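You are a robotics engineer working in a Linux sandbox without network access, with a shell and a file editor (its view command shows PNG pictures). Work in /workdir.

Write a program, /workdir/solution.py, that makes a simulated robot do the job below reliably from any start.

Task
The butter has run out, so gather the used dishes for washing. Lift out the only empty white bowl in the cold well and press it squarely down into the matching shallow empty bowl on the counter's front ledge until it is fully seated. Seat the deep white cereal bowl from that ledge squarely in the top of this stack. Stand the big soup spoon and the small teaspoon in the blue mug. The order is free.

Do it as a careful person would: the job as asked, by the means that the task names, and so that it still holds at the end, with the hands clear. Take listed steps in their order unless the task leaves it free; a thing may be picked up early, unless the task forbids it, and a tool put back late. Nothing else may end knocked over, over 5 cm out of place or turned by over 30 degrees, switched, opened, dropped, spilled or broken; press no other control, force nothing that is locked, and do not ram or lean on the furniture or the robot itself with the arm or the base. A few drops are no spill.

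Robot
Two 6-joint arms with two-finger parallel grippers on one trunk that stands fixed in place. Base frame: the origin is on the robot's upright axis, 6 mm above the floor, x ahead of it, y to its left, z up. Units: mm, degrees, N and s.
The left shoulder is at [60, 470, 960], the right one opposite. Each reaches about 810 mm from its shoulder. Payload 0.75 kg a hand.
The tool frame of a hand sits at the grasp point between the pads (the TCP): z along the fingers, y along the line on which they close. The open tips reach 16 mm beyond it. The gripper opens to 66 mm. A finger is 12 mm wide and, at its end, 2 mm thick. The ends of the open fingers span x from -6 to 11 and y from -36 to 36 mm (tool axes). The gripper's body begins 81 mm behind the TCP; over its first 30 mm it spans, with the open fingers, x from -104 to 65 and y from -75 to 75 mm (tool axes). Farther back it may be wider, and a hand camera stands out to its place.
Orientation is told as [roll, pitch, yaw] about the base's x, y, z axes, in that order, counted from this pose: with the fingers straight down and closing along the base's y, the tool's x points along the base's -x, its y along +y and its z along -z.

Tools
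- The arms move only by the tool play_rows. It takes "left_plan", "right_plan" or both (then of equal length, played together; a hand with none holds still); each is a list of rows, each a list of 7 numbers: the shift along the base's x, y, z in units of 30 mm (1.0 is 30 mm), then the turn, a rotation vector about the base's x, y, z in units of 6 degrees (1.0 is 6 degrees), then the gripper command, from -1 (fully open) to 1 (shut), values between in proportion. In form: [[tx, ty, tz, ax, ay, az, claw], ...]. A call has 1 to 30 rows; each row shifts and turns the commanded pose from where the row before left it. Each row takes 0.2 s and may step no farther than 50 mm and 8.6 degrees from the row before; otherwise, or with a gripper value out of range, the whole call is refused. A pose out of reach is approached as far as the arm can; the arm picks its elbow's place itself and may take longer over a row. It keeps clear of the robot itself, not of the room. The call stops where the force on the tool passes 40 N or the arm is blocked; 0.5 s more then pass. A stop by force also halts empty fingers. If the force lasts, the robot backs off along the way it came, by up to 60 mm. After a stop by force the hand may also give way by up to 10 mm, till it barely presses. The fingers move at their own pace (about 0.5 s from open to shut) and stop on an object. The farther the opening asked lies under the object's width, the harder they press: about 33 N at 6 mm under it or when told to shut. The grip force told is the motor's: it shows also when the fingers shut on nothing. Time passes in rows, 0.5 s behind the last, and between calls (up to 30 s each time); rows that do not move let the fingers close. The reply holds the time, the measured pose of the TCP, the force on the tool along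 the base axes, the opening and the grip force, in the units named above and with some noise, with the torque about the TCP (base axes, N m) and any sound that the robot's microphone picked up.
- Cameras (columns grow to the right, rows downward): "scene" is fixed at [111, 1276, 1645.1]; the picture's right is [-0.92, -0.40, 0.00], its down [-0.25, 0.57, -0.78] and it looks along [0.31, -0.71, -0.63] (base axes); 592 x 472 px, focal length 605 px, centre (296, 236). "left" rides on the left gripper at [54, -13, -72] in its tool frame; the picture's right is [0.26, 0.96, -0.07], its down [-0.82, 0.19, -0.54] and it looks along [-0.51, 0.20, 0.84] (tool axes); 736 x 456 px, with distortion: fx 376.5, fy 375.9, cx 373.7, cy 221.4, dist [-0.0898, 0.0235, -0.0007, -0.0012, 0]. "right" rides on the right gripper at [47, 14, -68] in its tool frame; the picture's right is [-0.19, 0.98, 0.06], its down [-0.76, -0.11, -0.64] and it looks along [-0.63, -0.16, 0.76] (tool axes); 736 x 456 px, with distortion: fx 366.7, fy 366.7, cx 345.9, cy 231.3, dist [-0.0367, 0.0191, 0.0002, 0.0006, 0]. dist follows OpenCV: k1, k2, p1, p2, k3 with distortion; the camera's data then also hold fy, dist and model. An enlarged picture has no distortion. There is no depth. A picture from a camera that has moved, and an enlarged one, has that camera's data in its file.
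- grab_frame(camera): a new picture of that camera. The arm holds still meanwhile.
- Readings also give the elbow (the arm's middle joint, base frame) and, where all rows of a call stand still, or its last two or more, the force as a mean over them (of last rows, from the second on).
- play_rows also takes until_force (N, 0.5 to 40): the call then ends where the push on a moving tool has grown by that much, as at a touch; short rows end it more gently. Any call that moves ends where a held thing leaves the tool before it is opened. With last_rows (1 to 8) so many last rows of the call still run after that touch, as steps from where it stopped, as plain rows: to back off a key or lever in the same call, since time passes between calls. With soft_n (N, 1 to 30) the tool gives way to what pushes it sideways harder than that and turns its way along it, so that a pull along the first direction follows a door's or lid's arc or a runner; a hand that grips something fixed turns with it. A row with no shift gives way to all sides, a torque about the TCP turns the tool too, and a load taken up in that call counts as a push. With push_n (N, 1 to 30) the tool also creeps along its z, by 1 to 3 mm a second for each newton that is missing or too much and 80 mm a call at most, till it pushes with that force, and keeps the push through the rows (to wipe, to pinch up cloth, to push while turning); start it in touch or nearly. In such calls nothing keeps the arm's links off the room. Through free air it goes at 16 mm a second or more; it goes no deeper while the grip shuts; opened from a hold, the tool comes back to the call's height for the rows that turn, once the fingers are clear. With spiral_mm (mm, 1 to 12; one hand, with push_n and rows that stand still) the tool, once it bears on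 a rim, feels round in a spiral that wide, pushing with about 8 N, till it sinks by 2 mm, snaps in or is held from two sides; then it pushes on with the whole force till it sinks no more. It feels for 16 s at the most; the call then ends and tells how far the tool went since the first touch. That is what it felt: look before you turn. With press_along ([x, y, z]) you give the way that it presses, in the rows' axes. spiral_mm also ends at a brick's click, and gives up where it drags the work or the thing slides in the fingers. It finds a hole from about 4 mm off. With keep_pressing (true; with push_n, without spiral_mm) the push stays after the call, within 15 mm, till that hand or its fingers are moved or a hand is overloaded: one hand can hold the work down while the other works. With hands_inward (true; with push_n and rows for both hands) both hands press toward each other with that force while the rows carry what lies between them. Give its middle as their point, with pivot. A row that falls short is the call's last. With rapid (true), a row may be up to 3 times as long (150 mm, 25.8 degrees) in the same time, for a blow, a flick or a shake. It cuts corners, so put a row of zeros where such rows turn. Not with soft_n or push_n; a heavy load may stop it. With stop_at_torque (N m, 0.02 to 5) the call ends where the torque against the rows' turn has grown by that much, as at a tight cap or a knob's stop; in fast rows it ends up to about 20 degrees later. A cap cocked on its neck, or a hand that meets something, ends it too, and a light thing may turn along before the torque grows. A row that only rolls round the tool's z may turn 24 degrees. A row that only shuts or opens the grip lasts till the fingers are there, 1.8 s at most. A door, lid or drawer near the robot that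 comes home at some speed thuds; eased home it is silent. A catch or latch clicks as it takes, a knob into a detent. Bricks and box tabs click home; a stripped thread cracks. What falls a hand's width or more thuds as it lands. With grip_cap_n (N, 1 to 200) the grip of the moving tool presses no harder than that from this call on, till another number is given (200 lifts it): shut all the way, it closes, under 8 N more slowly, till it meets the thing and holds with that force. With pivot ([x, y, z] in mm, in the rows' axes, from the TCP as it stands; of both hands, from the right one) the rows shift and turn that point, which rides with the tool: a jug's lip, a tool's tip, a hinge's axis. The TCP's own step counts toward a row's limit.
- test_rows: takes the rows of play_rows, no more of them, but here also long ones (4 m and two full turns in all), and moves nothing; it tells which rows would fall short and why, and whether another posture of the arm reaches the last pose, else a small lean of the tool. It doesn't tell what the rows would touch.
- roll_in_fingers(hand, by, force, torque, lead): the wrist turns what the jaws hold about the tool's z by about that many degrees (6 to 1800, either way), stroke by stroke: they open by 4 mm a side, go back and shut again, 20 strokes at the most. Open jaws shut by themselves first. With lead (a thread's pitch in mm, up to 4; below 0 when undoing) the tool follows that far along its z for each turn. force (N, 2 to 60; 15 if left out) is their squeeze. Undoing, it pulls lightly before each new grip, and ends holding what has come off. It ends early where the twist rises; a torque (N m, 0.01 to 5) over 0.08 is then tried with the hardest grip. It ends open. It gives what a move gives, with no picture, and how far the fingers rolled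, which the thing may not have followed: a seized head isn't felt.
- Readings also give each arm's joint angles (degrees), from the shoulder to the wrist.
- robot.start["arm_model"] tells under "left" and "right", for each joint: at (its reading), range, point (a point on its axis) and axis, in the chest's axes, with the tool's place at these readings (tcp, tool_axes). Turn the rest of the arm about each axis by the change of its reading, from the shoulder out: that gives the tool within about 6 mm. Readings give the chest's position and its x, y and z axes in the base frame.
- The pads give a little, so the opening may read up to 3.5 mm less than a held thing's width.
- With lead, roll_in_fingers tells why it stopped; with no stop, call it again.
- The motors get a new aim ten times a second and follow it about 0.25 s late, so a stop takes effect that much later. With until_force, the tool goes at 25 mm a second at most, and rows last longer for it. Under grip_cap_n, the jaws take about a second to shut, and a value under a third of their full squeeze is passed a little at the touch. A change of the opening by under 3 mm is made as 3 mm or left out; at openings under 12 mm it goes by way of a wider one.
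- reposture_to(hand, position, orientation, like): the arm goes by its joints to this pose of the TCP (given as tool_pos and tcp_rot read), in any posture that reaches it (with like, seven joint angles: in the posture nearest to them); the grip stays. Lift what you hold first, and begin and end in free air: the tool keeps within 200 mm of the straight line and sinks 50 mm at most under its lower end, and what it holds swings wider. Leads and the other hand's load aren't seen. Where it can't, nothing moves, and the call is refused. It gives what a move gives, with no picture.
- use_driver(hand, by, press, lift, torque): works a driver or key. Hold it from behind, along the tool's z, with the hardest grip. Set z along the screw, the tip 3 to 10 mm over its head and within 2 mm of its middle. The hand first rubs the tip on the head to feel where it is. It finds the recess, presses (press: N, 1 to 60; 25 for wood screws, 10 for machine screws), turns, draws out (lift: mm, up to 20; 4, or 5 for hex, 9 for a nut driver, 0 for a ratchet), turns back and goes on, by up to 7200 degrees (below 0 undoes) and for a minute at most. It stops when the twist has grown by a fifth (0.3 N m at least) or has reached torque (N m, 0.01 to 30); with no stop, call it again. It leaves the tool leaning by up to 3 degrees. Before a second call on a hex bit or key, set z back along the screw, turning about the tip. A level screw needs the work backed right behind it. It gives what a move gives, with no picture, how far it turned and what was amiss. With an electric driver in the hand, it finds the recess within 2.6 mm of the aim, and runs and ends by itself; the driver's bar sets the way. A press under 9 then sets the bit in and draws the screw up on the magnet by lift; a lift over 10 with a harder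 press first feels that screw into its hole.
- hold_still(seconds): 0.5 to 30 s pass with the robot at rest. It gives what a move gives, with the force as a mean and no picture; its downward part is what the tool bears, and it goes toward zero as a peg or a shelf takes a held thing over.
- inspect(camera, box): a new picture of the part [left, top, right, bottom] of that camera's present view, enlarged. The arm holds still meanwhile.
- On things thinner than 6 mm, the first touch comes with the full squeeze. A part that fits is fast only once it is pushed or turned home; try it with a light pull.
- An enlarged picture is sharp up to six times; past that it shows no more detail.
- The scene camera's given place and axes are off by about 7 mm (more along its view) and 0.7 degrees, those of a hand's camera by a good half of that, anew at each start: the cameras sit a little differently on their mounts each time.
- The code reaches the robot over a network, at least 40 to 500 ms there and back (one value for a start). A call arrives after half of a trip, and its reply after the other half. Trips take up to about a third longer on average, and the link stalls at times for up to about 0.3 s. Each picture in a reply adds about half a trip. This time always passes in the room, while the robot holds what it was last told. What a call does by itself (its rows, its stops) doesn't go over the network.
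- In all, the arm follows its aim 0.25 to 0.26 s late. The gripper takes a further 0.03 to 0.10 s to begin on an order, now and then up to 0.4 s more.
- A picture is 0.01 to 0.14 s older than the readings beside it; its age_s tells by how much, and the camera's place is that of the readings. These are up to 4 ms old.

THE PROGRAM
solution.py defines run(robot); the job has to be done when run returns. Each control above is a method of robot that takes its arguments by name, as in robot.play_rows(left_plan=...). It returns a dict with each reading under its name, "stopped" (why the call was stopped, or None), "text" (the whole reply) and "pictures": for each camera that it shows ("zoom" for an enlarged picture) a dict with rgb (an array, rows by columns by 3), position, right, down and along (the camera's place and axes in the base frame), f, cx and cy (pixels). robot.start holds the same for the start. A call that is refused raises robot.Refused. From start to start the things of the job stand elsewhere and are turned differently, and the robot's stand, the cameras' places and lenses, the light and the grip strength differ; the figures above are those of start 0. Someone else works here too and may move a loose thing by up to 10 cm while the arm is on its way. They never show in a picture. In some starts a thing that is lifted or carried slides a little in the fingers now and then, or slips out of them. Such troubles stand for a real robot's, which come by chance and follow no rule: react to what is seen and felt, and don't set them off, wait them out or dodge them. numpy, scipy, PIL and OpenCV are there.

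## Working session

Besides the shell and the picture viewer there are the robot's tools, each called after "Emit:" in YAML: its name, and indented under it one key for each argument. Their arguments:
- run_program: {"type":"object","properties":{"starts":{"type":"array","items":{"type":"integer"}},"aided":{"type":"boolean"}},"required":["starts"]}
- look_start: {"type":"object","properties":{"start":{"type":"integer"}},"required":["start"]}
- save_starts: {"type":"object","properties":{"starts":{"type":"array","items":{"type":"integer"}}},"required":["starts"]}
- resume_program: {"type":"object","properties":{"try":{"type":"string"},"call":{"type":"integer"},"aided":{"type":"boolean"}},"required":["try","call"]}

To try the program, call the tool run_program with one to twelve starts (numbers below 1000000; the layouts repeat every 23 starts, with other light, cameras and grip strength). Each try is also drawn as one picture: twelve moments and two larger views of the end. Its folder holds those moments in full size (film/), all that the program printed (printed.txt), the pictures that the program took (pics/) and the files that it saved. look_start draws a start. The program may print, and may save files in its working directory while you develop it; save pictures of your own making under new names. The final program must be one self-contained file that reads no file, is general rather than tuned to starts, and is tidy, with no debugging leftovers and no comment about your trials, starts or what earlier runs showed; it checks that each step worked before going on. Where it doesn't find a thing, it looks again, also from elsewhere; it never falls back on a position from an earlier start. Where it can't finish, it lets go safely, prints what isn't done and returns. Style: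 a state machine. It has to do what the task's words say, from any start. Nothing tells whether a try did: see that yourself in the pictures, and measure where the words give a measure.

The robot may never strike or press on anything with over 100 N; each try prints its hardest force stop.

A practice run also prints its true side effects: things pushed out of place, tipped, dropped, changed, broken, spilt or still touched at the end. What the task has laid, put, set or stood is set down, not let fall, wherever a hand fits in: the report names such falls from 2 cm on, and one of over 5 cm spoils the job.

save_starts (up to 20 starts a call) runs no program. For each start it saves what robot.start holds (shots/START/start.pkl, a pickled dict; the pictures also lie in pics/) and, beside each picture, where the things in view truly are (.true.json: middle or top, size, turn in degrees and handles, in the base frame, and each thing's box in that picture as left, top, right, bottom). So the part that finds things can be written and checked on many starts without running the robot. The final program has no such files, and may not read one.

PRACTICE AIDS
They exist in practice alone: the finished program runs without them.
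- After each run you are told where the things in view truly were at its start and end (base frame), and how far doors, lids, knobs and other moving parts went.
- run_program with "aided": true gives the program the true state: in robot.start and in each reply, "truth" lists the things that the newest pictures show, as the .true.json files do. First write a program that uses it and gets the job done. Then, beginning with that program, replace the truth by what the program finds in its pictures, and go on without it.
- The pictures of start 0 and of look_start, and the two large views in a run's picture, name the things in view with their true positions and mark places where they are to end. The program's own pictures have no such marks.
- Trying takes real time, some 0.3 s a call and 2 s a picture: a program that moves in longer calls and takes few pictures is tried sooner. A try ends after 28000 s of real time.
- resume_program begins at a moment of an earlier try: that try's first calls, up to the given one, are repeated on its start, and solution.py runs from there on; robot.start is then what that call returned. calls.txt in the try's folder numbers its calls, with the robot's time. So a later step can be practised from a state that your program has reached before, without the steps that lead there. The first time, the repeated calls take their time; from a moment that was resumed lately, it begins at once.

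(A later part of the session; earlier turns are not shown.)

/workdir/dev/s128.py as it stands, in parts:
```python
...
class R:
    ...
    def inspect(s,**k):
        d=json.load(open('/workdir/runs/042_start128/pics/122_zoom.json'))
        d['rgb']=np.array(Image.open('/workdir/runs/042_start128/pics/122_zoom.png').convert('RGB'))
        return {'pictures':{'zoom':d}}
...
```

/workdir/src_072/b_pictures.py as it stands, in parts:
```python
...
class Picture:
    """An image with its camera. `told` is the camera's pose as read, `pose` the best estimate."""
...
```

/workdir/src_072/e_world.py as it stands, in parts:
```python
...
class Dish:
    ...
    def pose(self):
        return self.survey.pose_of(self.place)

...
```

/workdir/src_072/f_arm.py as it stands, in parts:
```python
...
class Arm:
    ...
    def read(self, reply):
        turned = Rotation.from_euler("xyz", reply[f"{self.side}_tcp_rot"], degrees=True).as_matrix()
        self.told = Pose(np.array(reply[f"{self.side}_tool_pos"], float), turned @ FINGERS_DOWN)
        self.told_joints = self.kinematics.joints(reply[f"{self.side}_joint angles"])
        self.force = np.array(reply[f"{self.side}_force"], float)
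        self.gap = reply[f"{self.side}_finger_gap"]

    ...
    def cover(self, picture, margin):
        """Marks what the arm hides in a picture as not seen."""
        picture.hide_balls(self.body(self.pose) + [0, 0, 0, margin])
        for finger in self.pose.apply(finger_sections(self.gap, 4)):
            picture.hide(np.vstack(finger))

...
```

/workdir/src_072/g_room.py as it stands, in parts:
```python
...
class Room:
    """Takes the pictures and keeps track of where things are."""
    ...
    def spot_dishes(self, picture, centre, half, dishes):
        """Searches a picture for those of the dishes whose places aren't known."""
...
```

View /workdir/runs/072_start174/film.png

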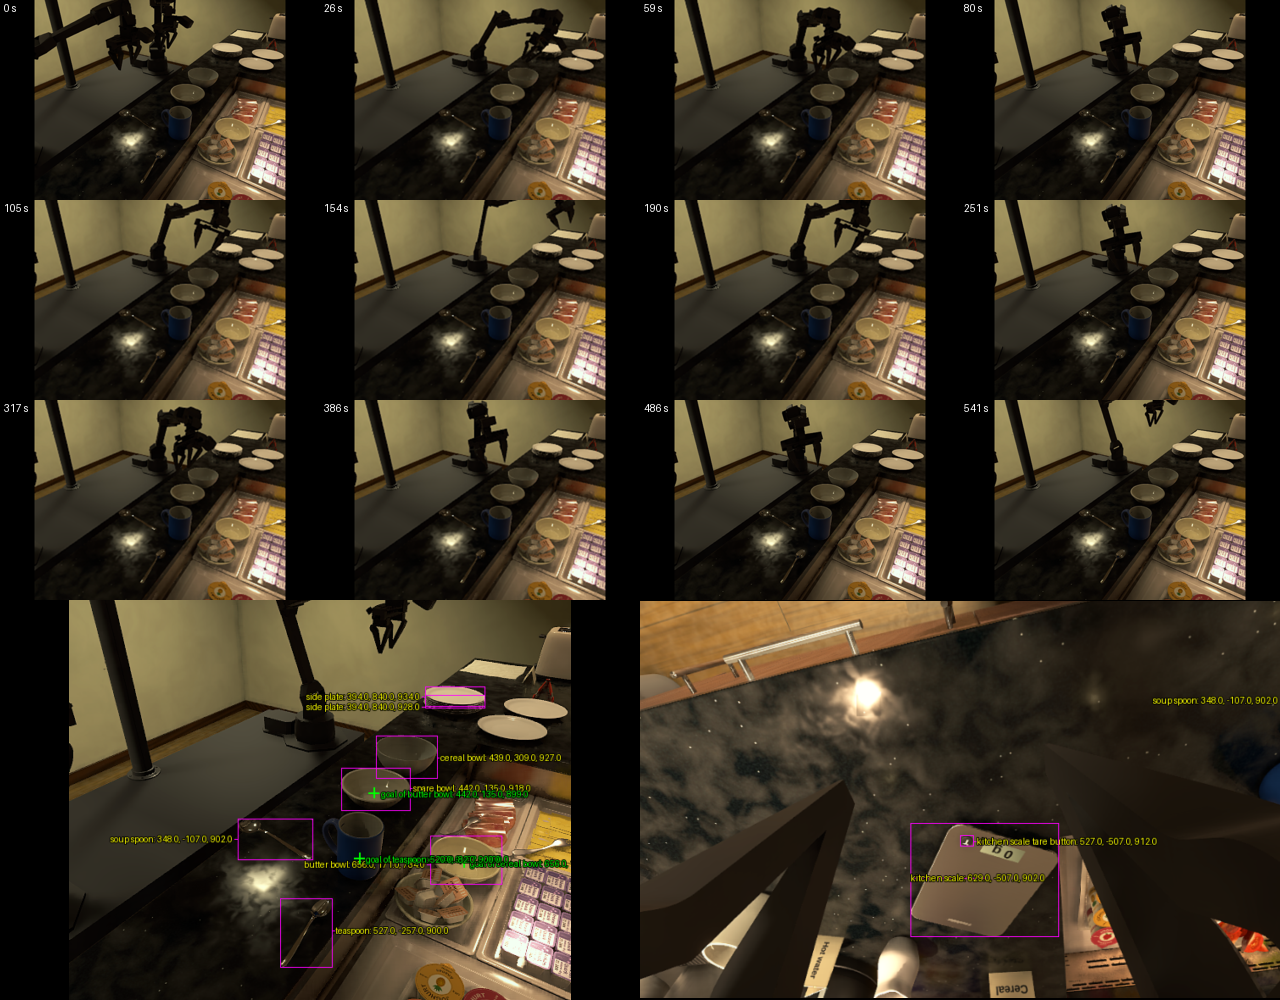

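```bash
cd /workdir; cat src/c_vessels.py; cat > dev/t57.py <<'E'
exec(open('/workdir/dev/t50.py').read().split("if __name__")[0])
import json
def load(f):
    d=json.load(open(f+'.json')); d['rgb']=cv2.imread(f+'.png')[...,::-1]; return d
if __name__=='__main__':
    d=load('runs/072_start174/pics/001_scene'); print({k:v for k,v in d.items() if k!='rgb'})
E
python dev/t57.py
```

```text
# ------------------------------------------------------------------ bowls and mug in pictures

AROUND = heading(np.arange(0, 360, 3.0))
SWINGS = np.vstack([ZERO, 7 * AROUND[::20], 15 * AROUND[::12], 24 * AROUND[::8]])


class Vessel:
    """The shape of something round. Its place is the middle of its rim."""

    def __init__(self, radius, height, lip, wall=(), depth=0.0, slant=0.0, bite=0.0, nesting=0.0):
        self.radius, self.height, self.depth = radius, height, depth
        self.slant = slant  # of the wall just under the rim
        self.bite = bite  # how far the fingertips should reach past the rim
        self.nesting = nesting  # how far its rim stands over that of a shallow bowl in which it is seated
        bend = np.radians(np.linspace(-60, 170, 24))
        rings = [np.column_stack([radius - lip + lip * np.cos(bend), lip * np.sin(bend) - lip])]
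        if wall:
            levels = np.linspace(-height, -2 * lip, len(wall) + 1)
            z = np.linspace(levels[0], levels[-1], 25)
            rings.append(np.column_stack([PchipInterpolator(levels, [*wall, radius - 0.6 * lip])(z), z]))
        self.profile = np.vstack(rings)
        radii = [*(wall or [radius]), radius]
        self.skin = np.vstack([AROUND[::5] * r + UP * z
                               for r, z in zip(radii, np.linspace(-height, 0, len(radii)))])

    @property
    def floor(self):
        """How high its inner floor lies over its foot."""
        return self.height - self.depth

    def nested_in(self, lower):
        """The shape of the stack that it makes when seated in another."""
        stack = copy.copy(self)
        stack.height = lower.height + self.nesting
        stack.profile = np.vstack([self.profile, lower.profile - [0, self.nesting]])
        stack.skin = np.vstack([self.skin, lower.skin - UP * self.nesting])
        return stack

    def outline(self, pose, eye):
        """Points of the outline as seen from `eye`, and their outward normals."""
        eye = pose.local(eye)
        r, z = self.profile.T
        slope = np.arctan2(r - (AROUND @ eye)[:, None], eye[2] - z)
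        ring, slope = slope.argmax(1), slope.max(1)[:, None]
        points = AROUND * r[ring, None] + UP * z[ring, None]
        return pose.apply(points), (AROUND * np.cos(slope) + UP * np.sin(slope)) @ pose.R.T


SHALLOW = Vessel(75.8, 49.5, 2.8, (31, 48.2, 58.5, 66.3), 43.5, 26, 19, 8.5)
DEEP = Vessel(75.0, 68.5, 1.0, (34, 49.9, 63.8, 71.5), 61.0, 19, 26, 25)
MUG = Vessel(39.0, 95.0, 0.5)

# A vessel as one picture shows it. `support` is the share of the seen outline that has an edge on it,
# `seen` the share in view; the misfit of a small change d (shift, tilt) is `gain @ d - rest`.
Fit = namedtuple("Fit", "pose support seen gain rest")


def edge_offsets(picture, points, normals, reach, pixel):
    """For each outline point: how far out the clearest edge lies, its strength, and if it is seen."""
    step = max(pixel / 2, reach / 24)
    offsets = np.arange(-int(reach / step) - 2, int(reach / step) + 3) * step
    lines = points[:, None] + normals[:, None] * offsets[:, None]
    along = unit(np.roll(points, 1, 0) - np.roll(points, -1, 0))[:, None]
    tone = np.mean([picture.sample(picture.tone, lines + along * s) for s in (-1.2, 0, 1.2)], 0)
    strength = norm(gaussian_filter1d(tone, 1.3, axis=1, order=1, mode="nearest"))
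    crest = (strength[:, 1:-1] >= strength[:, :-2]) & (strength[:, 1:-1] > strength[:, 2:])
    best = 1 + (crest * (strength * np.exp(-0.7 * (offsets / reach) ** 2))[:, 1:-1]).argmax(1)
    before, at, after = (strength[np.arange(len(points)), best + k] for k in (-1, 0, 1))
    between = np.clip(0.5 * (before - after) / np.minimum(before - 2 * at + after, -1e-6), -1, 1)
    return offsets[best] + between * step, at * pixel / step, picture.sees(lines).all(1)


def fit_vessel(picture, shape, guess, reach=7.0, shift=(60, 60, 40), tilt=2.0, pivot=None):
    """Snaps a shape to the edges round a pose that may be off by `shift`, and by `tilt` about a pivot."""
    pivot = guess.p if pivot is None else pivot
    pixel = picture.pixel_size(guess.p)
    noise = max(0.5 * pixel, 0.3)
    prior = np.diag(np.array([*shift, tilt, tilt]) ** -2.0)
    pose, state = guess, np.zeros(5)
    for share in (1, 0.7, 0.5, 0.3, 0.2, 0.2):
        width = max(reach * share, 2.2 * pixel, 1.5)
        points, normals = shape.outline(pose, picture.pose.p)
        offsets, strength, seen = edge_offsets(picture, points, normals, width, pixel)
        usable = seen & (strength > 0.08)
        if usable.sum() < 20:
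            return None
        levers = np.cross(points - pivot - state[:3], normals)
        slopes, change = np.column_stack([normals, np.radians(levers[:, :2])]), np.zeros(5)
        for scale in np.geomspace(width / 2, max(noise, width / 8), 6):
            weight = usable / (1 + ((offsets - slopes @ change) / scale) ** 2) ** 2 / (3 * noise) ** 2
            change = np.linalg.solve(slopes.T * weight @ slopes + prior,
                                     slopes.T * weight @ offsets - prior @ state)
        state += change
        pose = Pose(pivot + state[:3], turn([*state[3:], 0])).times(guess.shifted(-pivot))
    misfit = offsets - slopes @ change
    basis, gain = np.linalg.qr(slopes * np.sqrt(weight)[:, None])
    support = (usable & (np.abs(misfit) < 1.5 * noise)).sum() / seen.sum()
    return Fit(pose, support, seen.mean(), gain, basis.T @ (misfit * np.sqrt(weight)))


def fit_tilted(picture, shape, guess, pivot, shift, support, slides=(ZERO,)):
    """The best fit of a shape that may have swung any way about a pivot, and slid, or None."""
    rated = []
    for slide, swing in itertools.product(slides, SWINGS):
        hinge = pivot + slide / 2
        fit = fit_vessel(picture, shape, swung(guess.shifted(slide), hinge, swing), 9, shift, 8, hinge)
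        if fit and fit.seen > 0.3 and fit.support > support:
            change = norm(slide) / 250 + angle_between(fit.pose.R[:, 2], guess.R[:, 2]) / 400
            rated.append(((fit.support - 0.3) * fit.seen - change, fit))
    return top_rated(rated)


def ring_candidates(picture, shape, centre, half, rise, count, swing=ZERO):
    """Scores and poses of likely rims within `half` of centre and `rise` of its plane, the best first.

    The plane is level, but for the rotation vector `swing`.
    """
    picture = copy.copy(picture)
    picture.pose = swung(picture.pose, centre, -swing)
    step = max(shape.radius / 45, 0.8 * picture.pixel_size(centre))
    grid = plane_grid(centre, half + 1.2 * shape.radius, step)
    field = blur(edge_field(picture, grid, 0.08), 1.0)
    drop = picture.pose.p[2] - centre[2]
    if drop < 2 * rise + 20:
        return []
    rises = np.linspace(-rise, rise, 2 * int(rise / drop * shape.radius / step + 0.5) + 1)
    rises -= rises.mean()
    scores = np.array([match_outline(field, AROUND * shape.radius * drop / (drop - r) / step, AROUND)
                       for r in rises])
    best, heights = scores.max(0) * (np.abs(grid - centre).max(2) <= half), centre[2] + rises[scores.argmax(0)]
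    return [(best[cell], swung(upright(picture.onto(grid[cell], heights[cell])), centre, swing))
            for cell in peaks(best, int(0.5 * shape.radius / step), count)]


def is_empty(picture, shape, pose):
    """Whether a bowl's inside looks plain rather than patchy."""
    points = pose.apply(np.linspace(0.1, 0.85, 12)[:, None, None] * shape.radius * AROUND)
    shade, seen = np.log(picture.sample(picture.rgb, points) + 8), picture.sees(points)
    pairs = seen & np.roll(seen, 4, 1)
    return pairs.any() and np.abs(shade - np.roll(shade, 4, 1))[pairs].mean() < 0.11


def bowls_in(picture, shapes, centre, half):
    """Scores and fits of bowls with rims at about the height of centre, the best first."""
    found = []
    for score, pose in ring_candidates(picture, shapes[0], centre, half, 30, 8):
        fits = [fit_vessel(picture, shape, pose) for shape in shapes if score > 0.25]
        fit = max(filter(None, fits), key=lambda f: f.support, default=None)
        if fit and fit.seen > 0.55 and abs(fit.pose.p[2] - centre[2]) < 60:
            found.append((score / fit.seen * (1 + fit.support) / 2, fit))
    return sorted(found, key=lambda entry: -entry[0])


def fallen_bowls_in(picture, shape, centre, half):
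    """Yields the fits of empty bowls round centre, however they lie."""
    for swing in (*SWINGS, *33 * AROUND[::6]):
        for _, pose in ring_candidates(picture, shape, centre, half, 55, 4, swing):
            fit = fit_vessel(picture, shape, pose, 9, tilt=8)
            if fit and fit.seen > 0.55 and fit.support > 0.7 and is_empty(picture, shape, fit.pose):
                yield fit


def wall_blueness(picture, rim):
    facing = heading(bearing(picture.pose.p - rim) + np.arange(-60, 61, 10.0)) * MUG.radius
    points = rim + facing - UP * np.arange(20, 85, 10)[:, None, None]
    colours = picture.sample(picture.rgb, points)[picture.sees(points)]
    return np.median(blueness(colours)) if len(colours) else 0.0


def mug_in(picture, centre, half):
    """The fit of the mug-sized ring with the bluest wall under it, or None."""
    grid = plane_grid(centre - UP * MUG.height / 2, half, 6.0)
    blue = blur(np.maximum(blueness(picture.sample(blur(picture.rgb, 1.5), grid)), 0), 3)
    best, best_score = None, 0.03
    for cell in peaks(blue, 21, 4):
        for score, pose in ring_candidates(picture, MUG, grid[cell] + UP * MUG.height / 2, 70, 25, 2):
            fit = fit_vessel(picture, MUG, pose, 5.0)
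            if fit and fit.seen > 0.55 and fit.support > 0.55:
                score *= fit.support * (wall_blueness(picture, fit.pose.p) + 0.05)
                if score > best_score:
                    best, best_score = fit, score
    return best


{'position': [771.5, -612.4, 1395.9], 'right': [0.8447, 0.5353, 0.0], 'down': [0.2879, -0.4543, -0.8431], 'along': [-0.4513, 0.7121, -0.5378], 'f': 498.8, 'cx': 296.0, 'cy': 236.0, 'age_s': 0.022}
```

Emit:
save_starts:
  starts: [171,174,175]

```text
shots/171: start.pkl, pics/000_scene.true.json, pics/000_right.true.json, pics/000_left.true.json
shots/174: start.pkl, pics/000_scene.true.json, pics/000_right.true.json, pics/000_left.true.json
shots/175: start.pkl, pics/000_scene.true.json, pics/000_right.true.json, pics/000_left.true.json
```

```bash
cd /workdir; ls shots | wc -l; cat > dev/t58.py <<'E'
exec(open('/workdir/dev/t57.py').read().split("if __name__=='__main__':\n    d=")[0])
r=R(); r.start=pickle.load(open('shots/174/start.pkl','rb')); r.Refused=RuntimeError
room=Room(r); pic=Picture(load('runs/072_start174/pics/001_scene'),'scene')
for a in room.arms.values(): a.cover(pic,5)
_b=bowls_in
def bowls_in(p,sh,at,half):
    f=_b(p,sh,at,half); print(' at',at,half,[(round(float(s),2),x.pose.p,round(float(x.support),2)) for s,x in f]); return f
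print(room.survey.counter,room.spot_dishes(pic,np.array([500.,0,0]),1000,room.dishes))
for d in room.dishes: print(d.name,d.known,d.rim)
ims=[cv2.resize(cv2.imread(f'runs/072_start174/pics/{n}.png'),(444,354)) for n in ('001_scene','002_zoom','003_zoom','004_zoom','005_zoom','006_zoom')]
cv2.imwrite('/tmp/m.png',np.vstack([np.hstack(ims[:3]),np.hstack(ims[3:])]))
E
python dev/t58.py; sed -n 1,100p src/e_world.py
```

```text
44
 at [500.    0.  949.5] 1000 [(0.69, array([441.9, 135.9, 924.2]), 0.99), (0.5, array([437.7, 317.2, 938.3]), 0.78), (0.35, array([ 677.3,  590. , 1005.8]), 0.68), (0.3, array([ 474.8,  573.6, 1008.4]), 0.76), (0.29, array([427.2, 734.1, 945.2]), 0.74), (0.22, array([688.4, -12.5, 916.3]), 0.49), (0.21, array([ 685.2, -130.6,  921.7]), 0.46)]
 at [441.9 135.9 968.5] 520 [(0.56, array([ 654.7,  405.2, 1012.7]), 0.87), (0.54, array([442.1, 135.4, 924.5]), 0.99), (0.53, array([441.8, 305.2, 942.6]), 0.8), (0.21, array([687.4, -45.9, 939.5]), 0.5), (0.21, array([281.6, 186.4, 989.5]), 0.48)]
 at [441.9 135.9 814.5] 520 [(0.52, array([654.4, 181.5, 779.7]), 0.83), (0.35, array([639.7,  13. , 786.7]), 0.81), (0.24, array([348.8, 515.5, 841.9]), 0.55), (0.19, array([397.2, 129.3, 784.1]), 0.46)]
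900.0 True
shallow bowl True [442.7 132.3 926.8]
cereal bowl True [650.1 444.5 997.4]
butter bowl True [655.4 170.6 787.8]
blue mug True [518.7 -86.7 978.2]
# ------------------------------------------------------------------ what is known of the room

COUNTER_GUESS = 900.0  # about how high a counter is; the pictures settle it
WELL_GUESS = -135.0  # the same for the well's floor, from the counter's top

Sighting = namedtuple("Sighting", "camera told joints pose place size fit whiten")


class Survey:
    """Places of the vessels and the errors of arms and cameras, fitted together to all sightings."""

    def __init__(self, kinematics):
        self.kinematics = kinematics
        self.value, self.prior, self.sightings = {}, {}, []
        self.add("counter", [COUNTER_GUESS], 25)
        self.add("scene", np.zeros(6), [7, 7, 12, 0.7, 0.7, 0.7])
        for side in SIDES:
            self.add(side, np.zeros(6), [2.5, 2.5, 3.5, 0.35, 0.35, 0.35])
            self.add((side, "joints"), np.zeros(6), 2.5)
            self.add((side, "shoulder"), np.zeros(3), 3)

    def add(self, key, guess, spread):
        self.value[key] = np.array(guess, float)
        self.prior[key] = (self.value[key].copy(), np.broadcast_to(spread, len(guess)).astype(float))

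    @property
    def counter(self):
        return self.value["counter"][0]

    def pose_of(self, place):
        """A place is a rim's middle over the counter, and its swing about the two level axes."""
        return Pose(self.value[place][:3] + UP * self.counter, turn([*self.value[place][3:], 0]))

    def correction(self, side, joints):
        """What takes a pose as read at these joint angles to where it truly is."""
        arm = self.kinematics[side]
        true = arm.forward(joints + self.value[side, "joints"]).shifted(self.value[side, "shoulder"])
        return true.times(arm.forward(joints).inverse())

    def camera_pose(self, shot):
        error = self.value[shot.camera]
        pose = shot.told.times(Pose(error[:3], turn(error[3:])))
        return pose if shot.camera == "scene" else self.correction(shot.camera, shot.joints).times(pose)

    def note(self, picture, fit, place, size):
        """Adds a sighting of the vessel whose place and size are kept under these keys."""
        depth_doubt = (fit.pose.p - picture.pose.p) * picture.pixel_size(fit.pose.p) / 170 / fit.support ** 2
        wobble = np.column_stack([fit.gain * [0.7, 0.7, 0.7, 1, 1], fit.gain[:, :3] @ depth_doubt])
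        whiten = np.linalg.inv(np.linalg.cholesky(np.eye(5) + wobble @ wobble.T))
        self.sightings.append(Sighting(picture.camera, picture.told, picture.joints, picture.pose,
                                       place, size, fit, whiten))
        return self.sightings[-1]

    def difference(self, sighting):
        """Shift and tilt from a vessel as sighted to where it is held to be."""
        camera, then, fit = self.camera_pose(sighting), sighting.pose, sighting.fit
        vessel = camera.inverse().times(self.pose_of(sighting.place))
        shift = then.apply(vessel.p / (1 + self.value[sighting.size] / 100)) - fit.pose.p
        lean = np.degrees(then.R @ vessel.R[:, 2] - fit.pose.R[:, 2])
        return np.array([*shift, -lean[1], lean[0]])

    def misfit(self, sighting):
        return sighting.whiten @ (sighting.fit.gain @ self.difference(sighting) - sighting.fit.rest)

    def solve(self):
        """Refits all values, giving less and less weight to sightings that disagree."""
        ends = np.cumsum([len(v) for v in self.value.values()])
        slots = {key: np.arange(end - len(v), end) for (key, v), end in zip(self.value.items(), ends)}
        guess, spread = (np.concatenate(part) for part in zip(*self.prior.values()))
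        for tolerance in np.geomspace(12, 4, 3):
            normal = np.diag(spread ** -2)
            pull = normal @ (np.concatenate(list(self.value.values())) - guess)
            for sighting in self.sightings:
                keys = [key for key in ("counter", sighting.place, sighting.size, sighting.camera,
                                        (sighting.camera, "joints"), (sighting.camera, "shoulder"))
                        if key in self.value]
                misfit, slopes = self.misfit(sighting), []
                for key in keys:
                    for k in range(len(self.value[key])):
                        self.value[key][k] += 1e-3
                        slopes.append((self.misfit(sighting) - misfit) * 1e3)
                        self.value[key][k] -= 1e-3
                slopes, at = np.array(slopes), np.concatenate([slots[key] for key in keys])
                weight = 1 / (1 + misfit @ misfit / tolerance ** 2)
                normal[np.ix_(at, at)] += weight * slopes @ slopes.T
                pull[at] += weight * slopes @ misfit
            change = np.linalg.solve(normal, pull)
            for key, at in slots.items():
                self.value[key] -= change[at]


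class Dish:
    """A bowl or the mug. Each time it comes to stand somewhere, its place is estimated anew."""

    def __init__(self, survey, name, shape, foot=0.0):
        self.survey, self.name, self.shape = survey, name, shape
        self.place, self.known, self.fallen = (name, 0), False, False
        survey.add(name, [0], 1.0)
        self.expect(upright(ZERO), foot + shape.height, 1.0)
```

View /tmp/m.png

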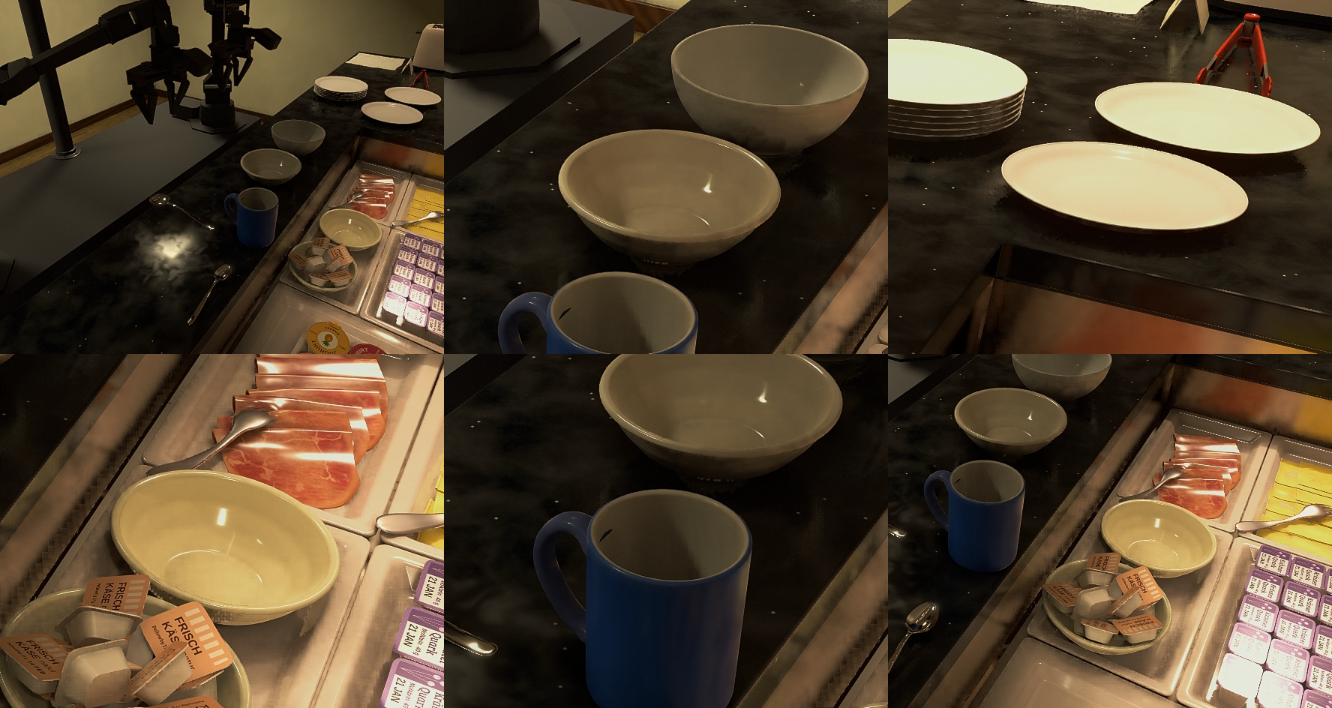

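```bash
cd /workdir; ls runs/072_start175/pics/*.png | sed 's/.*\///; s/.png//' | awk -F_ '$1>=145' | tr '\n' ' ' | cut -c1-1500; cat > dev/mont.py <<'E'
import sys,cv2,numpy as np
d=sys.argv[1]; ims=[]
for n in sys.argv[2:]:
    im=cv2.resize(cv2.imread(f'{d}/pics/{n}.png'),(440,300),interpolation=cv2.INTER_AREA); im=(255*(im/255.)**0.7).astype(np.uint8); cv2.putText(im,n,(4,14),0,0.5,(0,255,255),1); ims.append(im)
while len(ims)%3: ims.append(ims[0]*0)
cv2.imwrite('/tmp/m.png',np.vstack([np.hstack(ims[k:k+3]) for k in range(0,len(ims),3)]))
E
python dev/mont.py runs/072_start175 $(ls runs/072_start175/pics/*.png | sed 's/.*\///; s/.png//' | awk -F_ '$1>=146' | head -12)
```

```text
145_zoom 146_zoom 147_zoom 150_left 152_left 157_left 168_zoom 170_zoom 175_zoom 179_zoom 191_zoom 192_zoom 193_zoom 194_zoom 197_right 200_right 202_right 205_right 207_right 210_right 212_right 215_left 218_left 221_right 225_left 229_right 231_right 235_left 237_left 239_left 243_left 245_left 249_right 251_right 253_right 254_zoom 255_zoom 258_right 261_left 263_left 267_right 270_left 274_right 276_right 279_left 281_left 284_left 286_zoom 288_left 290_left 294_right 296_right 298_right 299_zoom 300_zoom 303_right 306_left 308_left 311_right 315_left 318_right 320_right 323_left 326_left 328_left 330_zoom 332_right 334_right 336_right 340_left 343_right 344_zoom 345_zoom 347_right 351_left 353_left 356_right 359_left 363_right 365_right 368_left 370_left 372_left 374_zoom 377_left 379_left 381_left 383_left 385_left 386_zoom 387_zoom 391_right 394_left 396_left 399_right 402_left 406_right 408_right 411_left 413_left 415_left 417_zoom 419_left 422_left 424_left 426_left 427_zoom 428_zoom 431_right 434_left 436_left 440_right 443_left 446_right 448_right 451_left 453_left 456_left 458_zoom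 460_left 462_left 464_left 466_left 468_left 469_zoom 470_zoom 474_right 477_left 479_left 482_right 485_left 488_right 490_right 494_left 496_left 498_left 500_zoom 502_right 504_right 506_right 509_left 513_right 514_zoom 515_zoom 517_right 520_left 522_left 525_right 528_left 531_right 534_right 537_left 539_left 541_left 543_zoom 545_right 547_right 550_left 552_left 556_right 557_z
```

View /tmp/m.png

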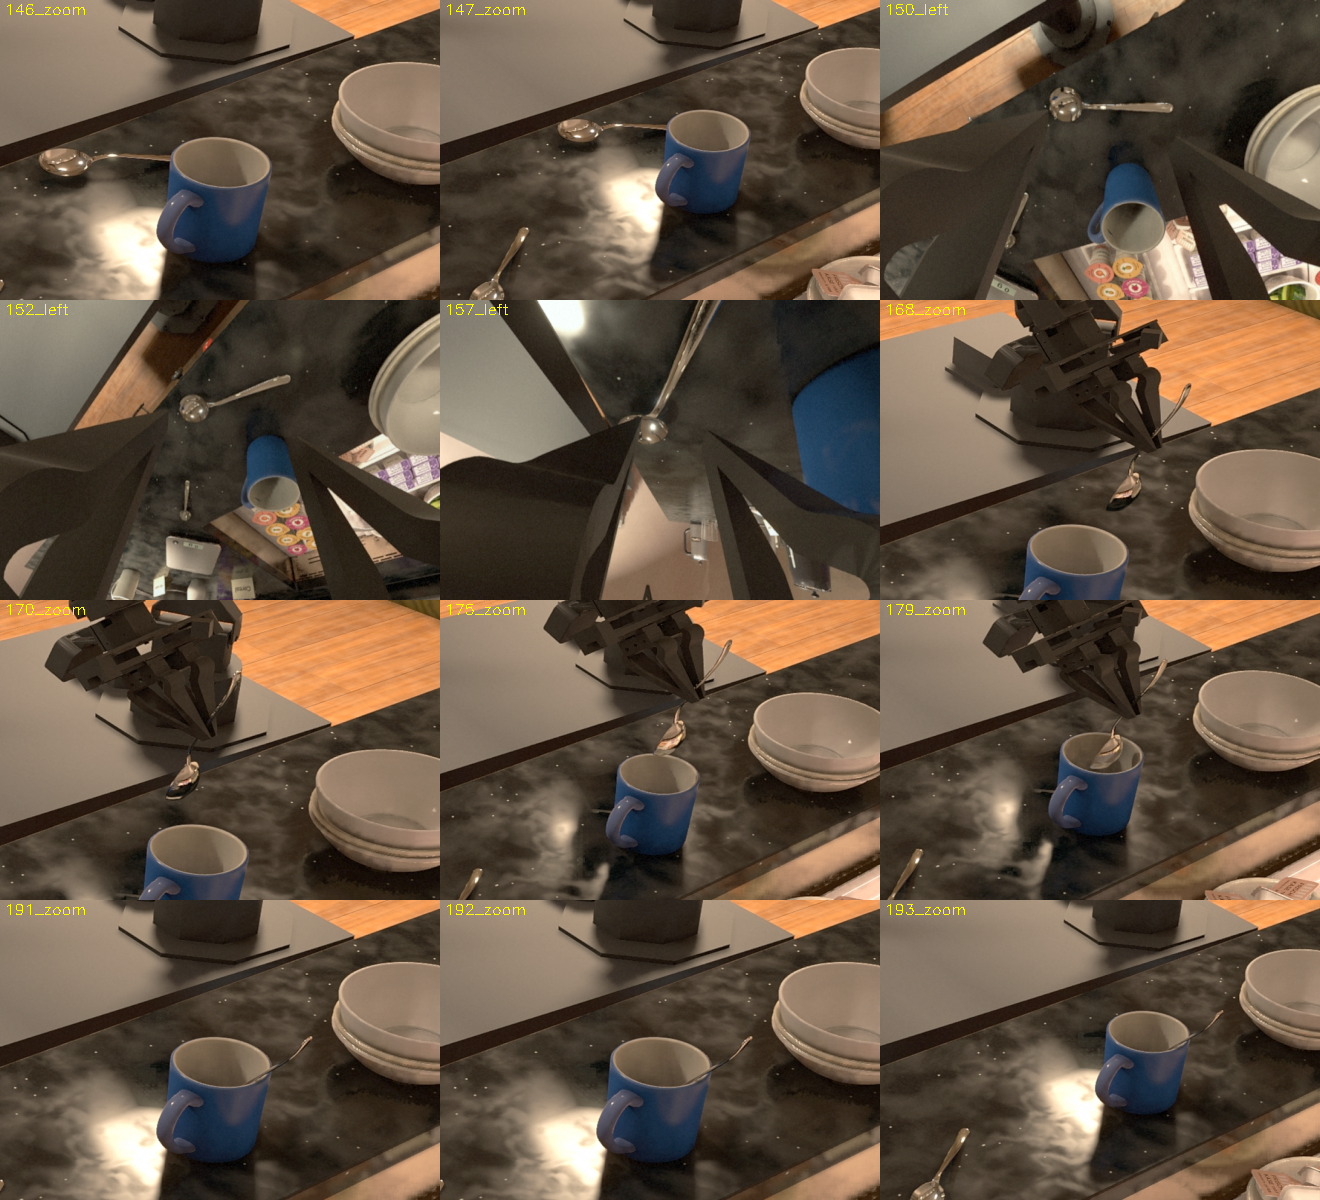

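```bash
cd /workdir; sed -n 38,58p runs/072_start171/calls.txt | tr '\n' ';'; python dev/mont.py runs/072_start171 036_right 042_zoom 059_zoom 061_zoom 066_right 072_right
```

```text
38 58.7 s play_rows;39 59.9 s play_rows;40 61.3 s play_rows;41 63.3 s play_rows;42 65.0 s play_rows;43 66.0 s play_rows;44 69.2 s play_rows;45 72.9 s play_rows;46 76.1 s play_rows;47 76.2 s inspect;48 80.5 s inspect;49 85.0 s inspect;50 89.2 s inspect;51 97.7 s play_rows;52 97.8 s grab_frame;53 108.4 s play_rows;54 108.5 s grab_frame;55 120.1 s play_rows;56 120.2 s grab_frame;57 132.3 s play_rows;58 132.4 s grab_frame;
```

View /tmp/m.png

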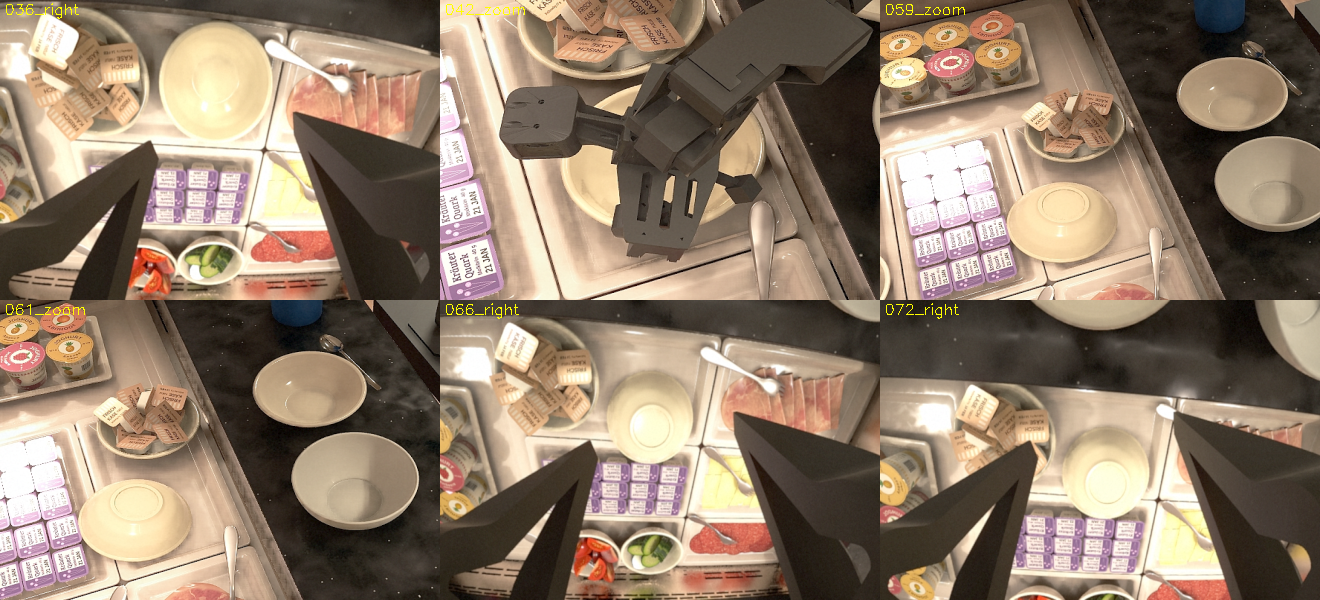

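```bash
cd /workdir; sed -n 28,46p runs/072_start171/calls.txt | tr '\n' ';'; cat > solution.py <<'E'
import numpy as np
def run(robot):
    s=robot.start
    def show(r):
        print({k:r[k] for k in ('right_tool_pos','right_tcp_rot','right_finger_gap','right_grasp_force','right_force')}, r.get('stopped'))
        for t in r.get('truth') or []:
            if t['name']=='butter bowl' and 'size' in t: print({k:t[k] for k in ('centre','tilt','foot_top_z')})
    show(s)
    r=robot.grab_frame(camera='scene'); show(r)
    p=r['pictures']['scene']; d=np.array(r['right_tool_pos'])-p['position']; u=p['cx']+p['f']*(d@p['right'])/(d@p['along']); v=p['cy']+p['f']*(d@p['down'])/(d@p['along'])
    u=min(max(u,100),490); v=min(max(v,80),390)
    robot.inspect(camera='scene',box=[int(u-100),int(v-80),int(u+100),int(v+80)])
    show(robot.grab_frame(camera='right'))
E
```

```text
28 46.6 s play_rows;29 46.7 s grab_frame;30 51.7 s play_rows;31 52.6 s play_rows;32 53.6 s play_rows;33 54.7 s play_rows;34 54.8 s inspect;35 55.8 s play_rows;36 56.6 s play_rows;37 57.4 s play_rows;38 58.7 s play_rows;39 59.9 s play_rows;40 61.3 s play_rows;41 63.3 s play_rows;42 65.0 s play_rows;43 66.0 s play_rows;44 69.2 s play_rows;45 72.9 s play_rows;46 76.1 s play_rows;
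```

Emit:
resume_program:
  try: "072_start171"
  call: 44
  aided: true

```text
start 171: the program crashed; ended at 69 s after 0 calls; force stops 1, the hardest at 40 N; side effects: butter bowl is still touched; picture: runs/074_start171/film.png
truly, at the start (base frame, mm): butter bowl middle [611.0, -325.0, 789.0], turned -96.0 degrees; spare bowl top [402.0, -355.0, 904.0], turned -99.0 degrees; cereal bowl middle [422.0, -171.0, 932.0], turned -127.0 degrees; butter bowl top [611.0, -325.0, 770.0], turned -96.0 degrees; soup spoon middle [416.0, -848.0, 907.0], turned 90.0 degrees; teaspoon middle [312.0, -413.0, 905.0], turned -80.0 degrees; mug middle [317.0, -567.0, 945.0], turned -150.0 degrees; spare bowl middle [402.0, -355.0, 923.0], turned -99.0 degrees; side plate middle [374.0, 311.0, 939.0], turned -41.0 degrees; side plate middle [374.0, 311.0, 932.0], turned -46.0 degrees; side plate middle [374.0, 311.0, 926.0], turned -34.0 degrees; side plate middle [374.0, 311.0, 920.0], turned -34.0 degrees; side plate middle [374.0, 311.0, 914.0], turned -40.0 degrees; side plate middle [374.0, 311.0, 908.0], turned -54.0 degrees; side plate middle [660.0, 453.0, 908.0], turned -93.0 degrees; foil lid middle [558.0, -514.0, 825.0], its own corners [[530.0, -517.0, 827.0], [566.0, -543.0, 834.0], [587.0, -511.0, 823.0], [551.0, -488.0, 817.0]], 100% lying open
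truly, at the end (base frame, mm): butter bowl middle [644.0, -280.0, 945.0], turned -81.0 degrees; spare bowl top [402.0, -354.0, 904.0], turned -99.0 degrees; cereal bowl middle [422.0, -171.0, 932.0], turned -127.0 degrees; butter bowl top [650.0, -266.0, 934.0], turned -81.0 degrees; soup spoon middle [416.0, -848.0, 907.0], turned 90.0 degrees; teaspoon middle [312.0, -413.0, 905.0], turned -80.0 degrees; foil lid middle [769.0, -287.0, 794.0], its own corners [[752.0, -261.0, 794.0], [748.0, -312.0, 795.0], [786.0, -312.0, 794.0], [788.0, -263.0, 794.0]], 100% lying open; serving fork middle [591.0, -173.0, 781.0], turned -110.0 degrees; foil lid middle [764.0, -343.0, 794.0], its own corners [[747.0, -318.0, 794.0], [742.0, -369.0, 795.0], [780.0, -369.0, 794.0], [783.0, -320.0, 794.0]], 100% lying open; herb quark tub middle [769.0, -287.0, 779.0], turned -93.0 degrees; ham slice middle [642.0, -148.0, 769.0], its own corners [[598.0, -169.0, 764.0], [626.0, -204.0, 766.0], [694.0, -172.0, 767.0], [686.0, -127.0, 767.0]], 76% lying open; spare bowl middle [402.0, -354.0, 923.0], turned -99.0 degrees; side plate middle [374.0, 311.0, 939.0], turned -41.0 degrees; foil lid middle [581.0, -443.0, 823.0], its own corners [[561.0, -423.0, 817.0], [564.0, -468.0, 814.0], [600.0, -463.0, 830.0], [595.0, -420.0, 832.0]], 100% lying open; foil lid middle [630.0, -451.0, 817.0], its own corners [[601.0, -448.0, 817.0], [632.0, -479.0, 805.0], [658.0, -453.0, 817.0], [627.0, -424.0, 828.0]], 100% lying open; foil lid middle [810.0, -291.0, 794.0], its own corners [[793.0, -265.0, 794.0], [789.0, -316.0, 795.0], [827.0, -316.0, 794.0], [829.0, -267.0, 794.0]], 100% lying open
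{'right_tool_pos': [646.6, -252.8, 1033.4], 'right_tcp_rot': [5.4, -34.1, -19.8], 'right_finger_gap': 4.0, 'right_grasp_force': 23.9, 'right_force': [3.9, 2.3, 4.5]} None
{'centre': [644.0, -280.0, 945.0], 'tilt': 52, 'foot_top_z': [855.0, 1036.0]}
Traceback (most recent call last):
  File "solution.py", line 8, in run
    show(s)
    ~~~~^^^
  File "solution.py", line 7, in show
    if t['name']=='butter bowl' and 'size' in t: print({k:t[k] for k in ('centre','tilt','foot_top_z')})
                                                          ~^^^
KeyError: 'centre'
```

```bash
cd /workdir; cp solution.py dev/peek.py.txt; cp solution_067.py solution.py; d=$(ls -d runs/073*); ls $d/pics | tail -12
```

```text
ls: cannot access 'runs/073*': No such file or directory
ls: cannot access '/pics': No such file or directory
```

```bash
cd /workdir; sed -i "s/and 'size' in t:/and 'centre' in t:/" dev/peek.py.txt; cp dev/peek.py.txt solution.py
```

```text
(no output)
```

Emit:
resume_program:
  try: "072_start171"
  call: 43
  aided: true

```text
start 171: the program crashed; ended at 66 s after 1 calls; force stops 1, the hardest at 40 N; side effects: butter bowl is still touched; picture: runs/075_start171/film.png
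truly, at the start (base frame, mm): butter bowl middle [611.0, -325.0, 789.0], turned -96.0 degrees; spare bowl top [402.0, -355.0, 904.0], turned -99.0 degrees; cereal bowl middle [422.0, -171.0, 932.0], turned -127.0 degrees; butter bowl top [611.0, -325.0, 770.0], turned -96.0 degrees; soup spoon middle [416.0, -848.0, 907.0], turned 90.0 degrees; teaspoon middle [312.0, -413.0, 905.0], turned -80.0 degrees; mug middle [317.0, -567.0, 945.0], turned -150.0 degrees; spare bowl middle [402.0, -355.0, 923.0], turned -99.0 degrees; side plate middle [374.0, 311.0, 939.0], turned -41.0 degrees; side plate middle [374.0, 311.0, 932.0], turned -46.0 degrees; side plate middle [374.0, 311.0, 926.0], turned -34.0 degrees; side plate middle [374.0, 311.0, 920.0], turned -34.0 degrees; side plate middle [374.0, 311.0, 914.0], turned -40.0 degrees; side plate middle [374.0, 311.0, 908.0], turned -54.0 degrees; side plate middle [660.0, 453.0, 908.0], turned -93.0 degrees; foil lid middle [558.0, -514.0, 825.0], its own corners [[530.0, -517.0, 827.0], [566.0, -543.0, 834.0], [587.0, -511.0, 823.0], [551.0, -488.0, 817.0]], 100% lying open
truly, at the end (base frame, mm): butter bowl middle [631.0, -287.0, 911.0], turned -89.0 degrees; spare bowl top [402.0, -354.0, 904.0], turned -99.0 degrees; cereal bowl middle [422.0, -171.0, 932.0], turned -127.0 degrees; soup spoon middle [416.0, -848.0, 907.0], turned 90.0 degrees; teaspoon middle [312.0, -413.0, 905.0], turned -80.0 degrees; serving fork middle [591.0, -173.0, 781.0], turned -110.0 degrees; foil lid middle [769.0, -287.0, 794.0], its own corners [[752.0, -261.0, 794.0], [748.0, -312.0, 795.0], [786.0, -312.0, 794.0], [788.0, -263.0, 794.0]], 100% lying open; foil lid middle [764.0, -343.0, 794.0], its own corners [[747.0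, -318.0, 794.0], [742.0, -369.0, 795.0], [780.0, -369.0, 794.0], [783.0, -320.0, 794.0]], 100% lying open; herb quark tub middle [769.0, -287.0, 779.0], turned -93.0 degrees; ham slice middle [642.0, -148.0, 769.0], its own corners [[598.0, -169.0, 764.0], [626.0, -204.0, 766.0], [694.0, -172.0, 767.0], [686.0, -127.0, 767.0]], 76% lying open; foil lid middle [581.0, -443.0, 823.0], its own corners [[561.0, -423.0, 817.0], [564.0, -468.0, 814.0], [600.0, -463.0, 830.0], [595.0, -420.0, 832.0]], 100% lying open; foil lid middle [630.0, -451.0, 817.0], its own corners [[601.0, -448.0, 817.0], [632.0, -479.0, 805.0], [658.0, -453.0, 817.0], [627.0, -424.0, 828.0]], 100% lying open; cream cheese portion middle [584.0, -442.0, 816.0], turned -84.0 degrees; cream cheese portion middle [630.0, -447.0, 809.0], turned -43.0 degrees; foil lid middle [810.0, -291.0, 794.0], its own corners [[793.0, -265.0, 794.0], [789.0, -316.0, 795.0], [827.0, -316.0, 794.0], [829.0, -267.0, 794.0]], 100% lying open; butter platter middle [620.0, -395.0, 770.0], turned -93.0 degrees
{'right_tool_pos': [642.6, -257.9, 999.5], 'right_tcp_rot': [-1.4, -28.0, -19.9], 'right_finger_gap': 4.4, 'right_grasp_force': 23.9, 'right_force': [-29.9, -15.1, -12.4]} stopped in row 2 (right hand): the force on the tool passed its limit at 40 N (the readings are from after the stop); the commanded pose is now the measured one
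{'centre': [630.0, -287.0, 913.0], 'tilt': 49, 'foot_top_z': [827.0, 998.0]}
Traceback (most recent call last):
  File "solution.py", line 9, in run
    r=robot.grab_frame(camera='scene'); show(r)
                                        ~~~~^^^
  File "solution.py", line 5, in show
    print({k:r[k] for k in ('right_tool_pos','right_tcp_rot','right_finger_gap','right_grasp_force','right_force')}, r.get('stopped'))
             ~^^^
KeyError: 'right_tool_pos'
```

```bash
cd /workdir; cp solution_067.py solution.py; d=$(ls -d runs/* | tail -1); echo $d; python dev/mont.py $d $(ls $d/pics/*.png | sed 's/.*\///; s/.png//' | tail -3)
```

```text
runs/075_start171
```

View /tmp/m.png

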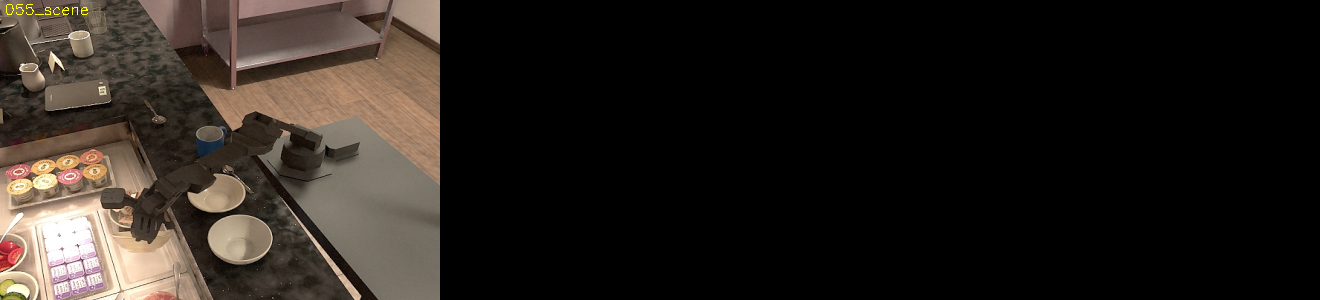

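```bash
cd /workdir; sed -i "s/print({k:r\[k\] for k in ('right_tool_pos','right_tcp_rot','right_finger_gap','right_grasp_force','right_force')}/print({k:r.get(k) for k in ('right_tool_pos','right_tcp_rot','right_finger_gap','right_grasp_force','right_force','right_moment')}/" dev/peek.py.txt; cp dev/peek.py.txt solution.py
```

```text
(no output)
```

Emit:
resume_program:
  try: "072_start171"
  call: 38
  aided: true

```text
start 171: the program crashed; ended at 59 s after 1 calls; force stops 0; side effects: butter bowl is still touched; picture: runs/076_start171/film.png
truly, at the start (base frame, mm): butter bowl middle [611.0, -325.0, 789.0], turned -96.0 degrees; spare bowl top [402.0, -355.0, 904.0], turned -99.0 degrees; cereal bowl middle [422.0, -171.0, 932.0], turned -127.0 degrees; butter bowl top [611.0, -325.0, 770.0], turned -96.0 degrees; soup spoon middle [416.0, -848.0, 907.0], turned 90.0 degrees; teaspoon middle [312.0, -413.0, 905.0], turned -80.0 degrees; mug middle [317.0, -567.0, 945.0], turned -150.0 degrees; spare bowl middle [402.0, -355.0, 923.0], turned -99.0 degrees; side plate middle [374.0, 311.0, 939.0], turned -41.0 degrees; side plate middle [374.0, 311.0, 932.0], turned -46.0 degrees; side plate middle [374.0, 311.0, 926.0], turned -34.0 degrees; side plate middle [374.0, 311.0, 920.0], turned -34.0 degrees; side plate middle [374.0, 311.0, 914.0], turned -40.0 degrees; side plate middle [374.0, 311.0, 908.0], turned -54.0 degrees; side plate middle [660.0, 453.0, 908.0], turned -93.0 degrees; foil lid middle [558.0, -514.0, 825.0], its own corners [[530.0, -517.0, 827.0], [566.0, -543.0, 834.0], [587.0, -511.0, 823.0], [551.0, -488.0, 817.0]], 100% lying open
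truly, at the end (base frame, mm): butter bowl middle [614.0, -318.0, 789.0], turned -99.0 degrees; cereal bowl middle [422.0, -171.0, 932.0], turned -127.0 degrees; butter bowl top [614.0, -318.0, 770.0], turned -99.0 degrees; soup spoon middle [416.0, -848.0, 907.0], turned 90.0 degrees; teaspoon middle [312.0, -413.0, 905.0], turned -80.0 degrees; serving fork middle [591.0, -173.0, 781.0], turned -110.0 degrees; ham slice middle [642.0, -148.0, 769.0], its own corners [[598.0, -169.0, 764.0], [626.0, -204.0, 766.0], [694.0, -172.0, 767.0], [686.0, -127.0, 767.0]], 76% lying open; foil lid middle [769.0, -287.0, 794.0], its own corners [[752.0, -261.0, 794.0], [748.0, -312.0, 795.0], [786.0, -312.0, 794.0], [788.0, -263.0, 794.0]], 100% lying open; herb quark tub middle [769.0, -287.0, 779.0], turned -93.0 degrees; butter platter middle [620.0, -395.0, 770.0], turned -93.0 degrees; foil lid middle [764.0, -343.0, 794.0], its own corners [[747.0, -318.0, 794.0], [742.0, -369.0, 795.0], [780.0, -369.0, 794.0], [783.0, -320.0, 794.0]], 100% lying open; herb quark tub middle [764.0, -343.0, 779.0], turned -93.0 degrees; foil lid middle [810.0, -291.0, 794.0], its own corners [[793.0, -265.0, 794.0], [789.0, -316.0, 795.0], [827.0, -316.0, 794.0], [829.0, -267.0, 794.0]], 100% lying open; herb quark tub middle [810.0, -291.0, 779.0], turned -92.0 degrees; cheese slice middle [792.0, -177.0, 765.0], its own corners [[747.0, -146.0, 767.0], [744.0, -208.0, 767.0], [839.0, -207.0, 764.0], [841.0, -147.0, 764.0]], 100% lying open; serving fork middle [779.0, -158.0, 779.0], turned -132.0 degrees
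{'right_tool_pos': [646.8, -261.0, 805.9], 'right_tcp_rot': [-7.7, -20.9, -18.2], 'right_finger_gap': 13.9, 'right_grasp_force': 22.8, 'right_force': [23.3, 12.1, 8.6], 'right_moment': [-0.55, 0.75, -0.23]} None
{'centre': [614.0, -318.0, 789.0], 'tilt': 0, 'foot_top_z': [764.0, 813.0]}
{'right_tool_pos': None, 'right_tcp_rot': None, 'right_finger_gap': None, 'right_grasp_force': None, 'right_force': None, 'right_moment': None} None
{'centre': [614.0, -318.0, 789.0], 'tilt': 0, 'foot_top_z': [764.0, 813.0]}
Traceback (most recent call last):
  File "solution.py", line 10, in run
    p=r['pictures']['scene']; d=np.array(r['right_tool_pos'])-p['position']; u=p['cx']+p['f']*(d@p['right'])/(d@p['along']); v=p['cy']+p['f']*(d@p['down'])/(d@p['along'])
                                         ~^^^^^^^^^^^^^^^^^^
KeyError: 'right_tool_pos'
```

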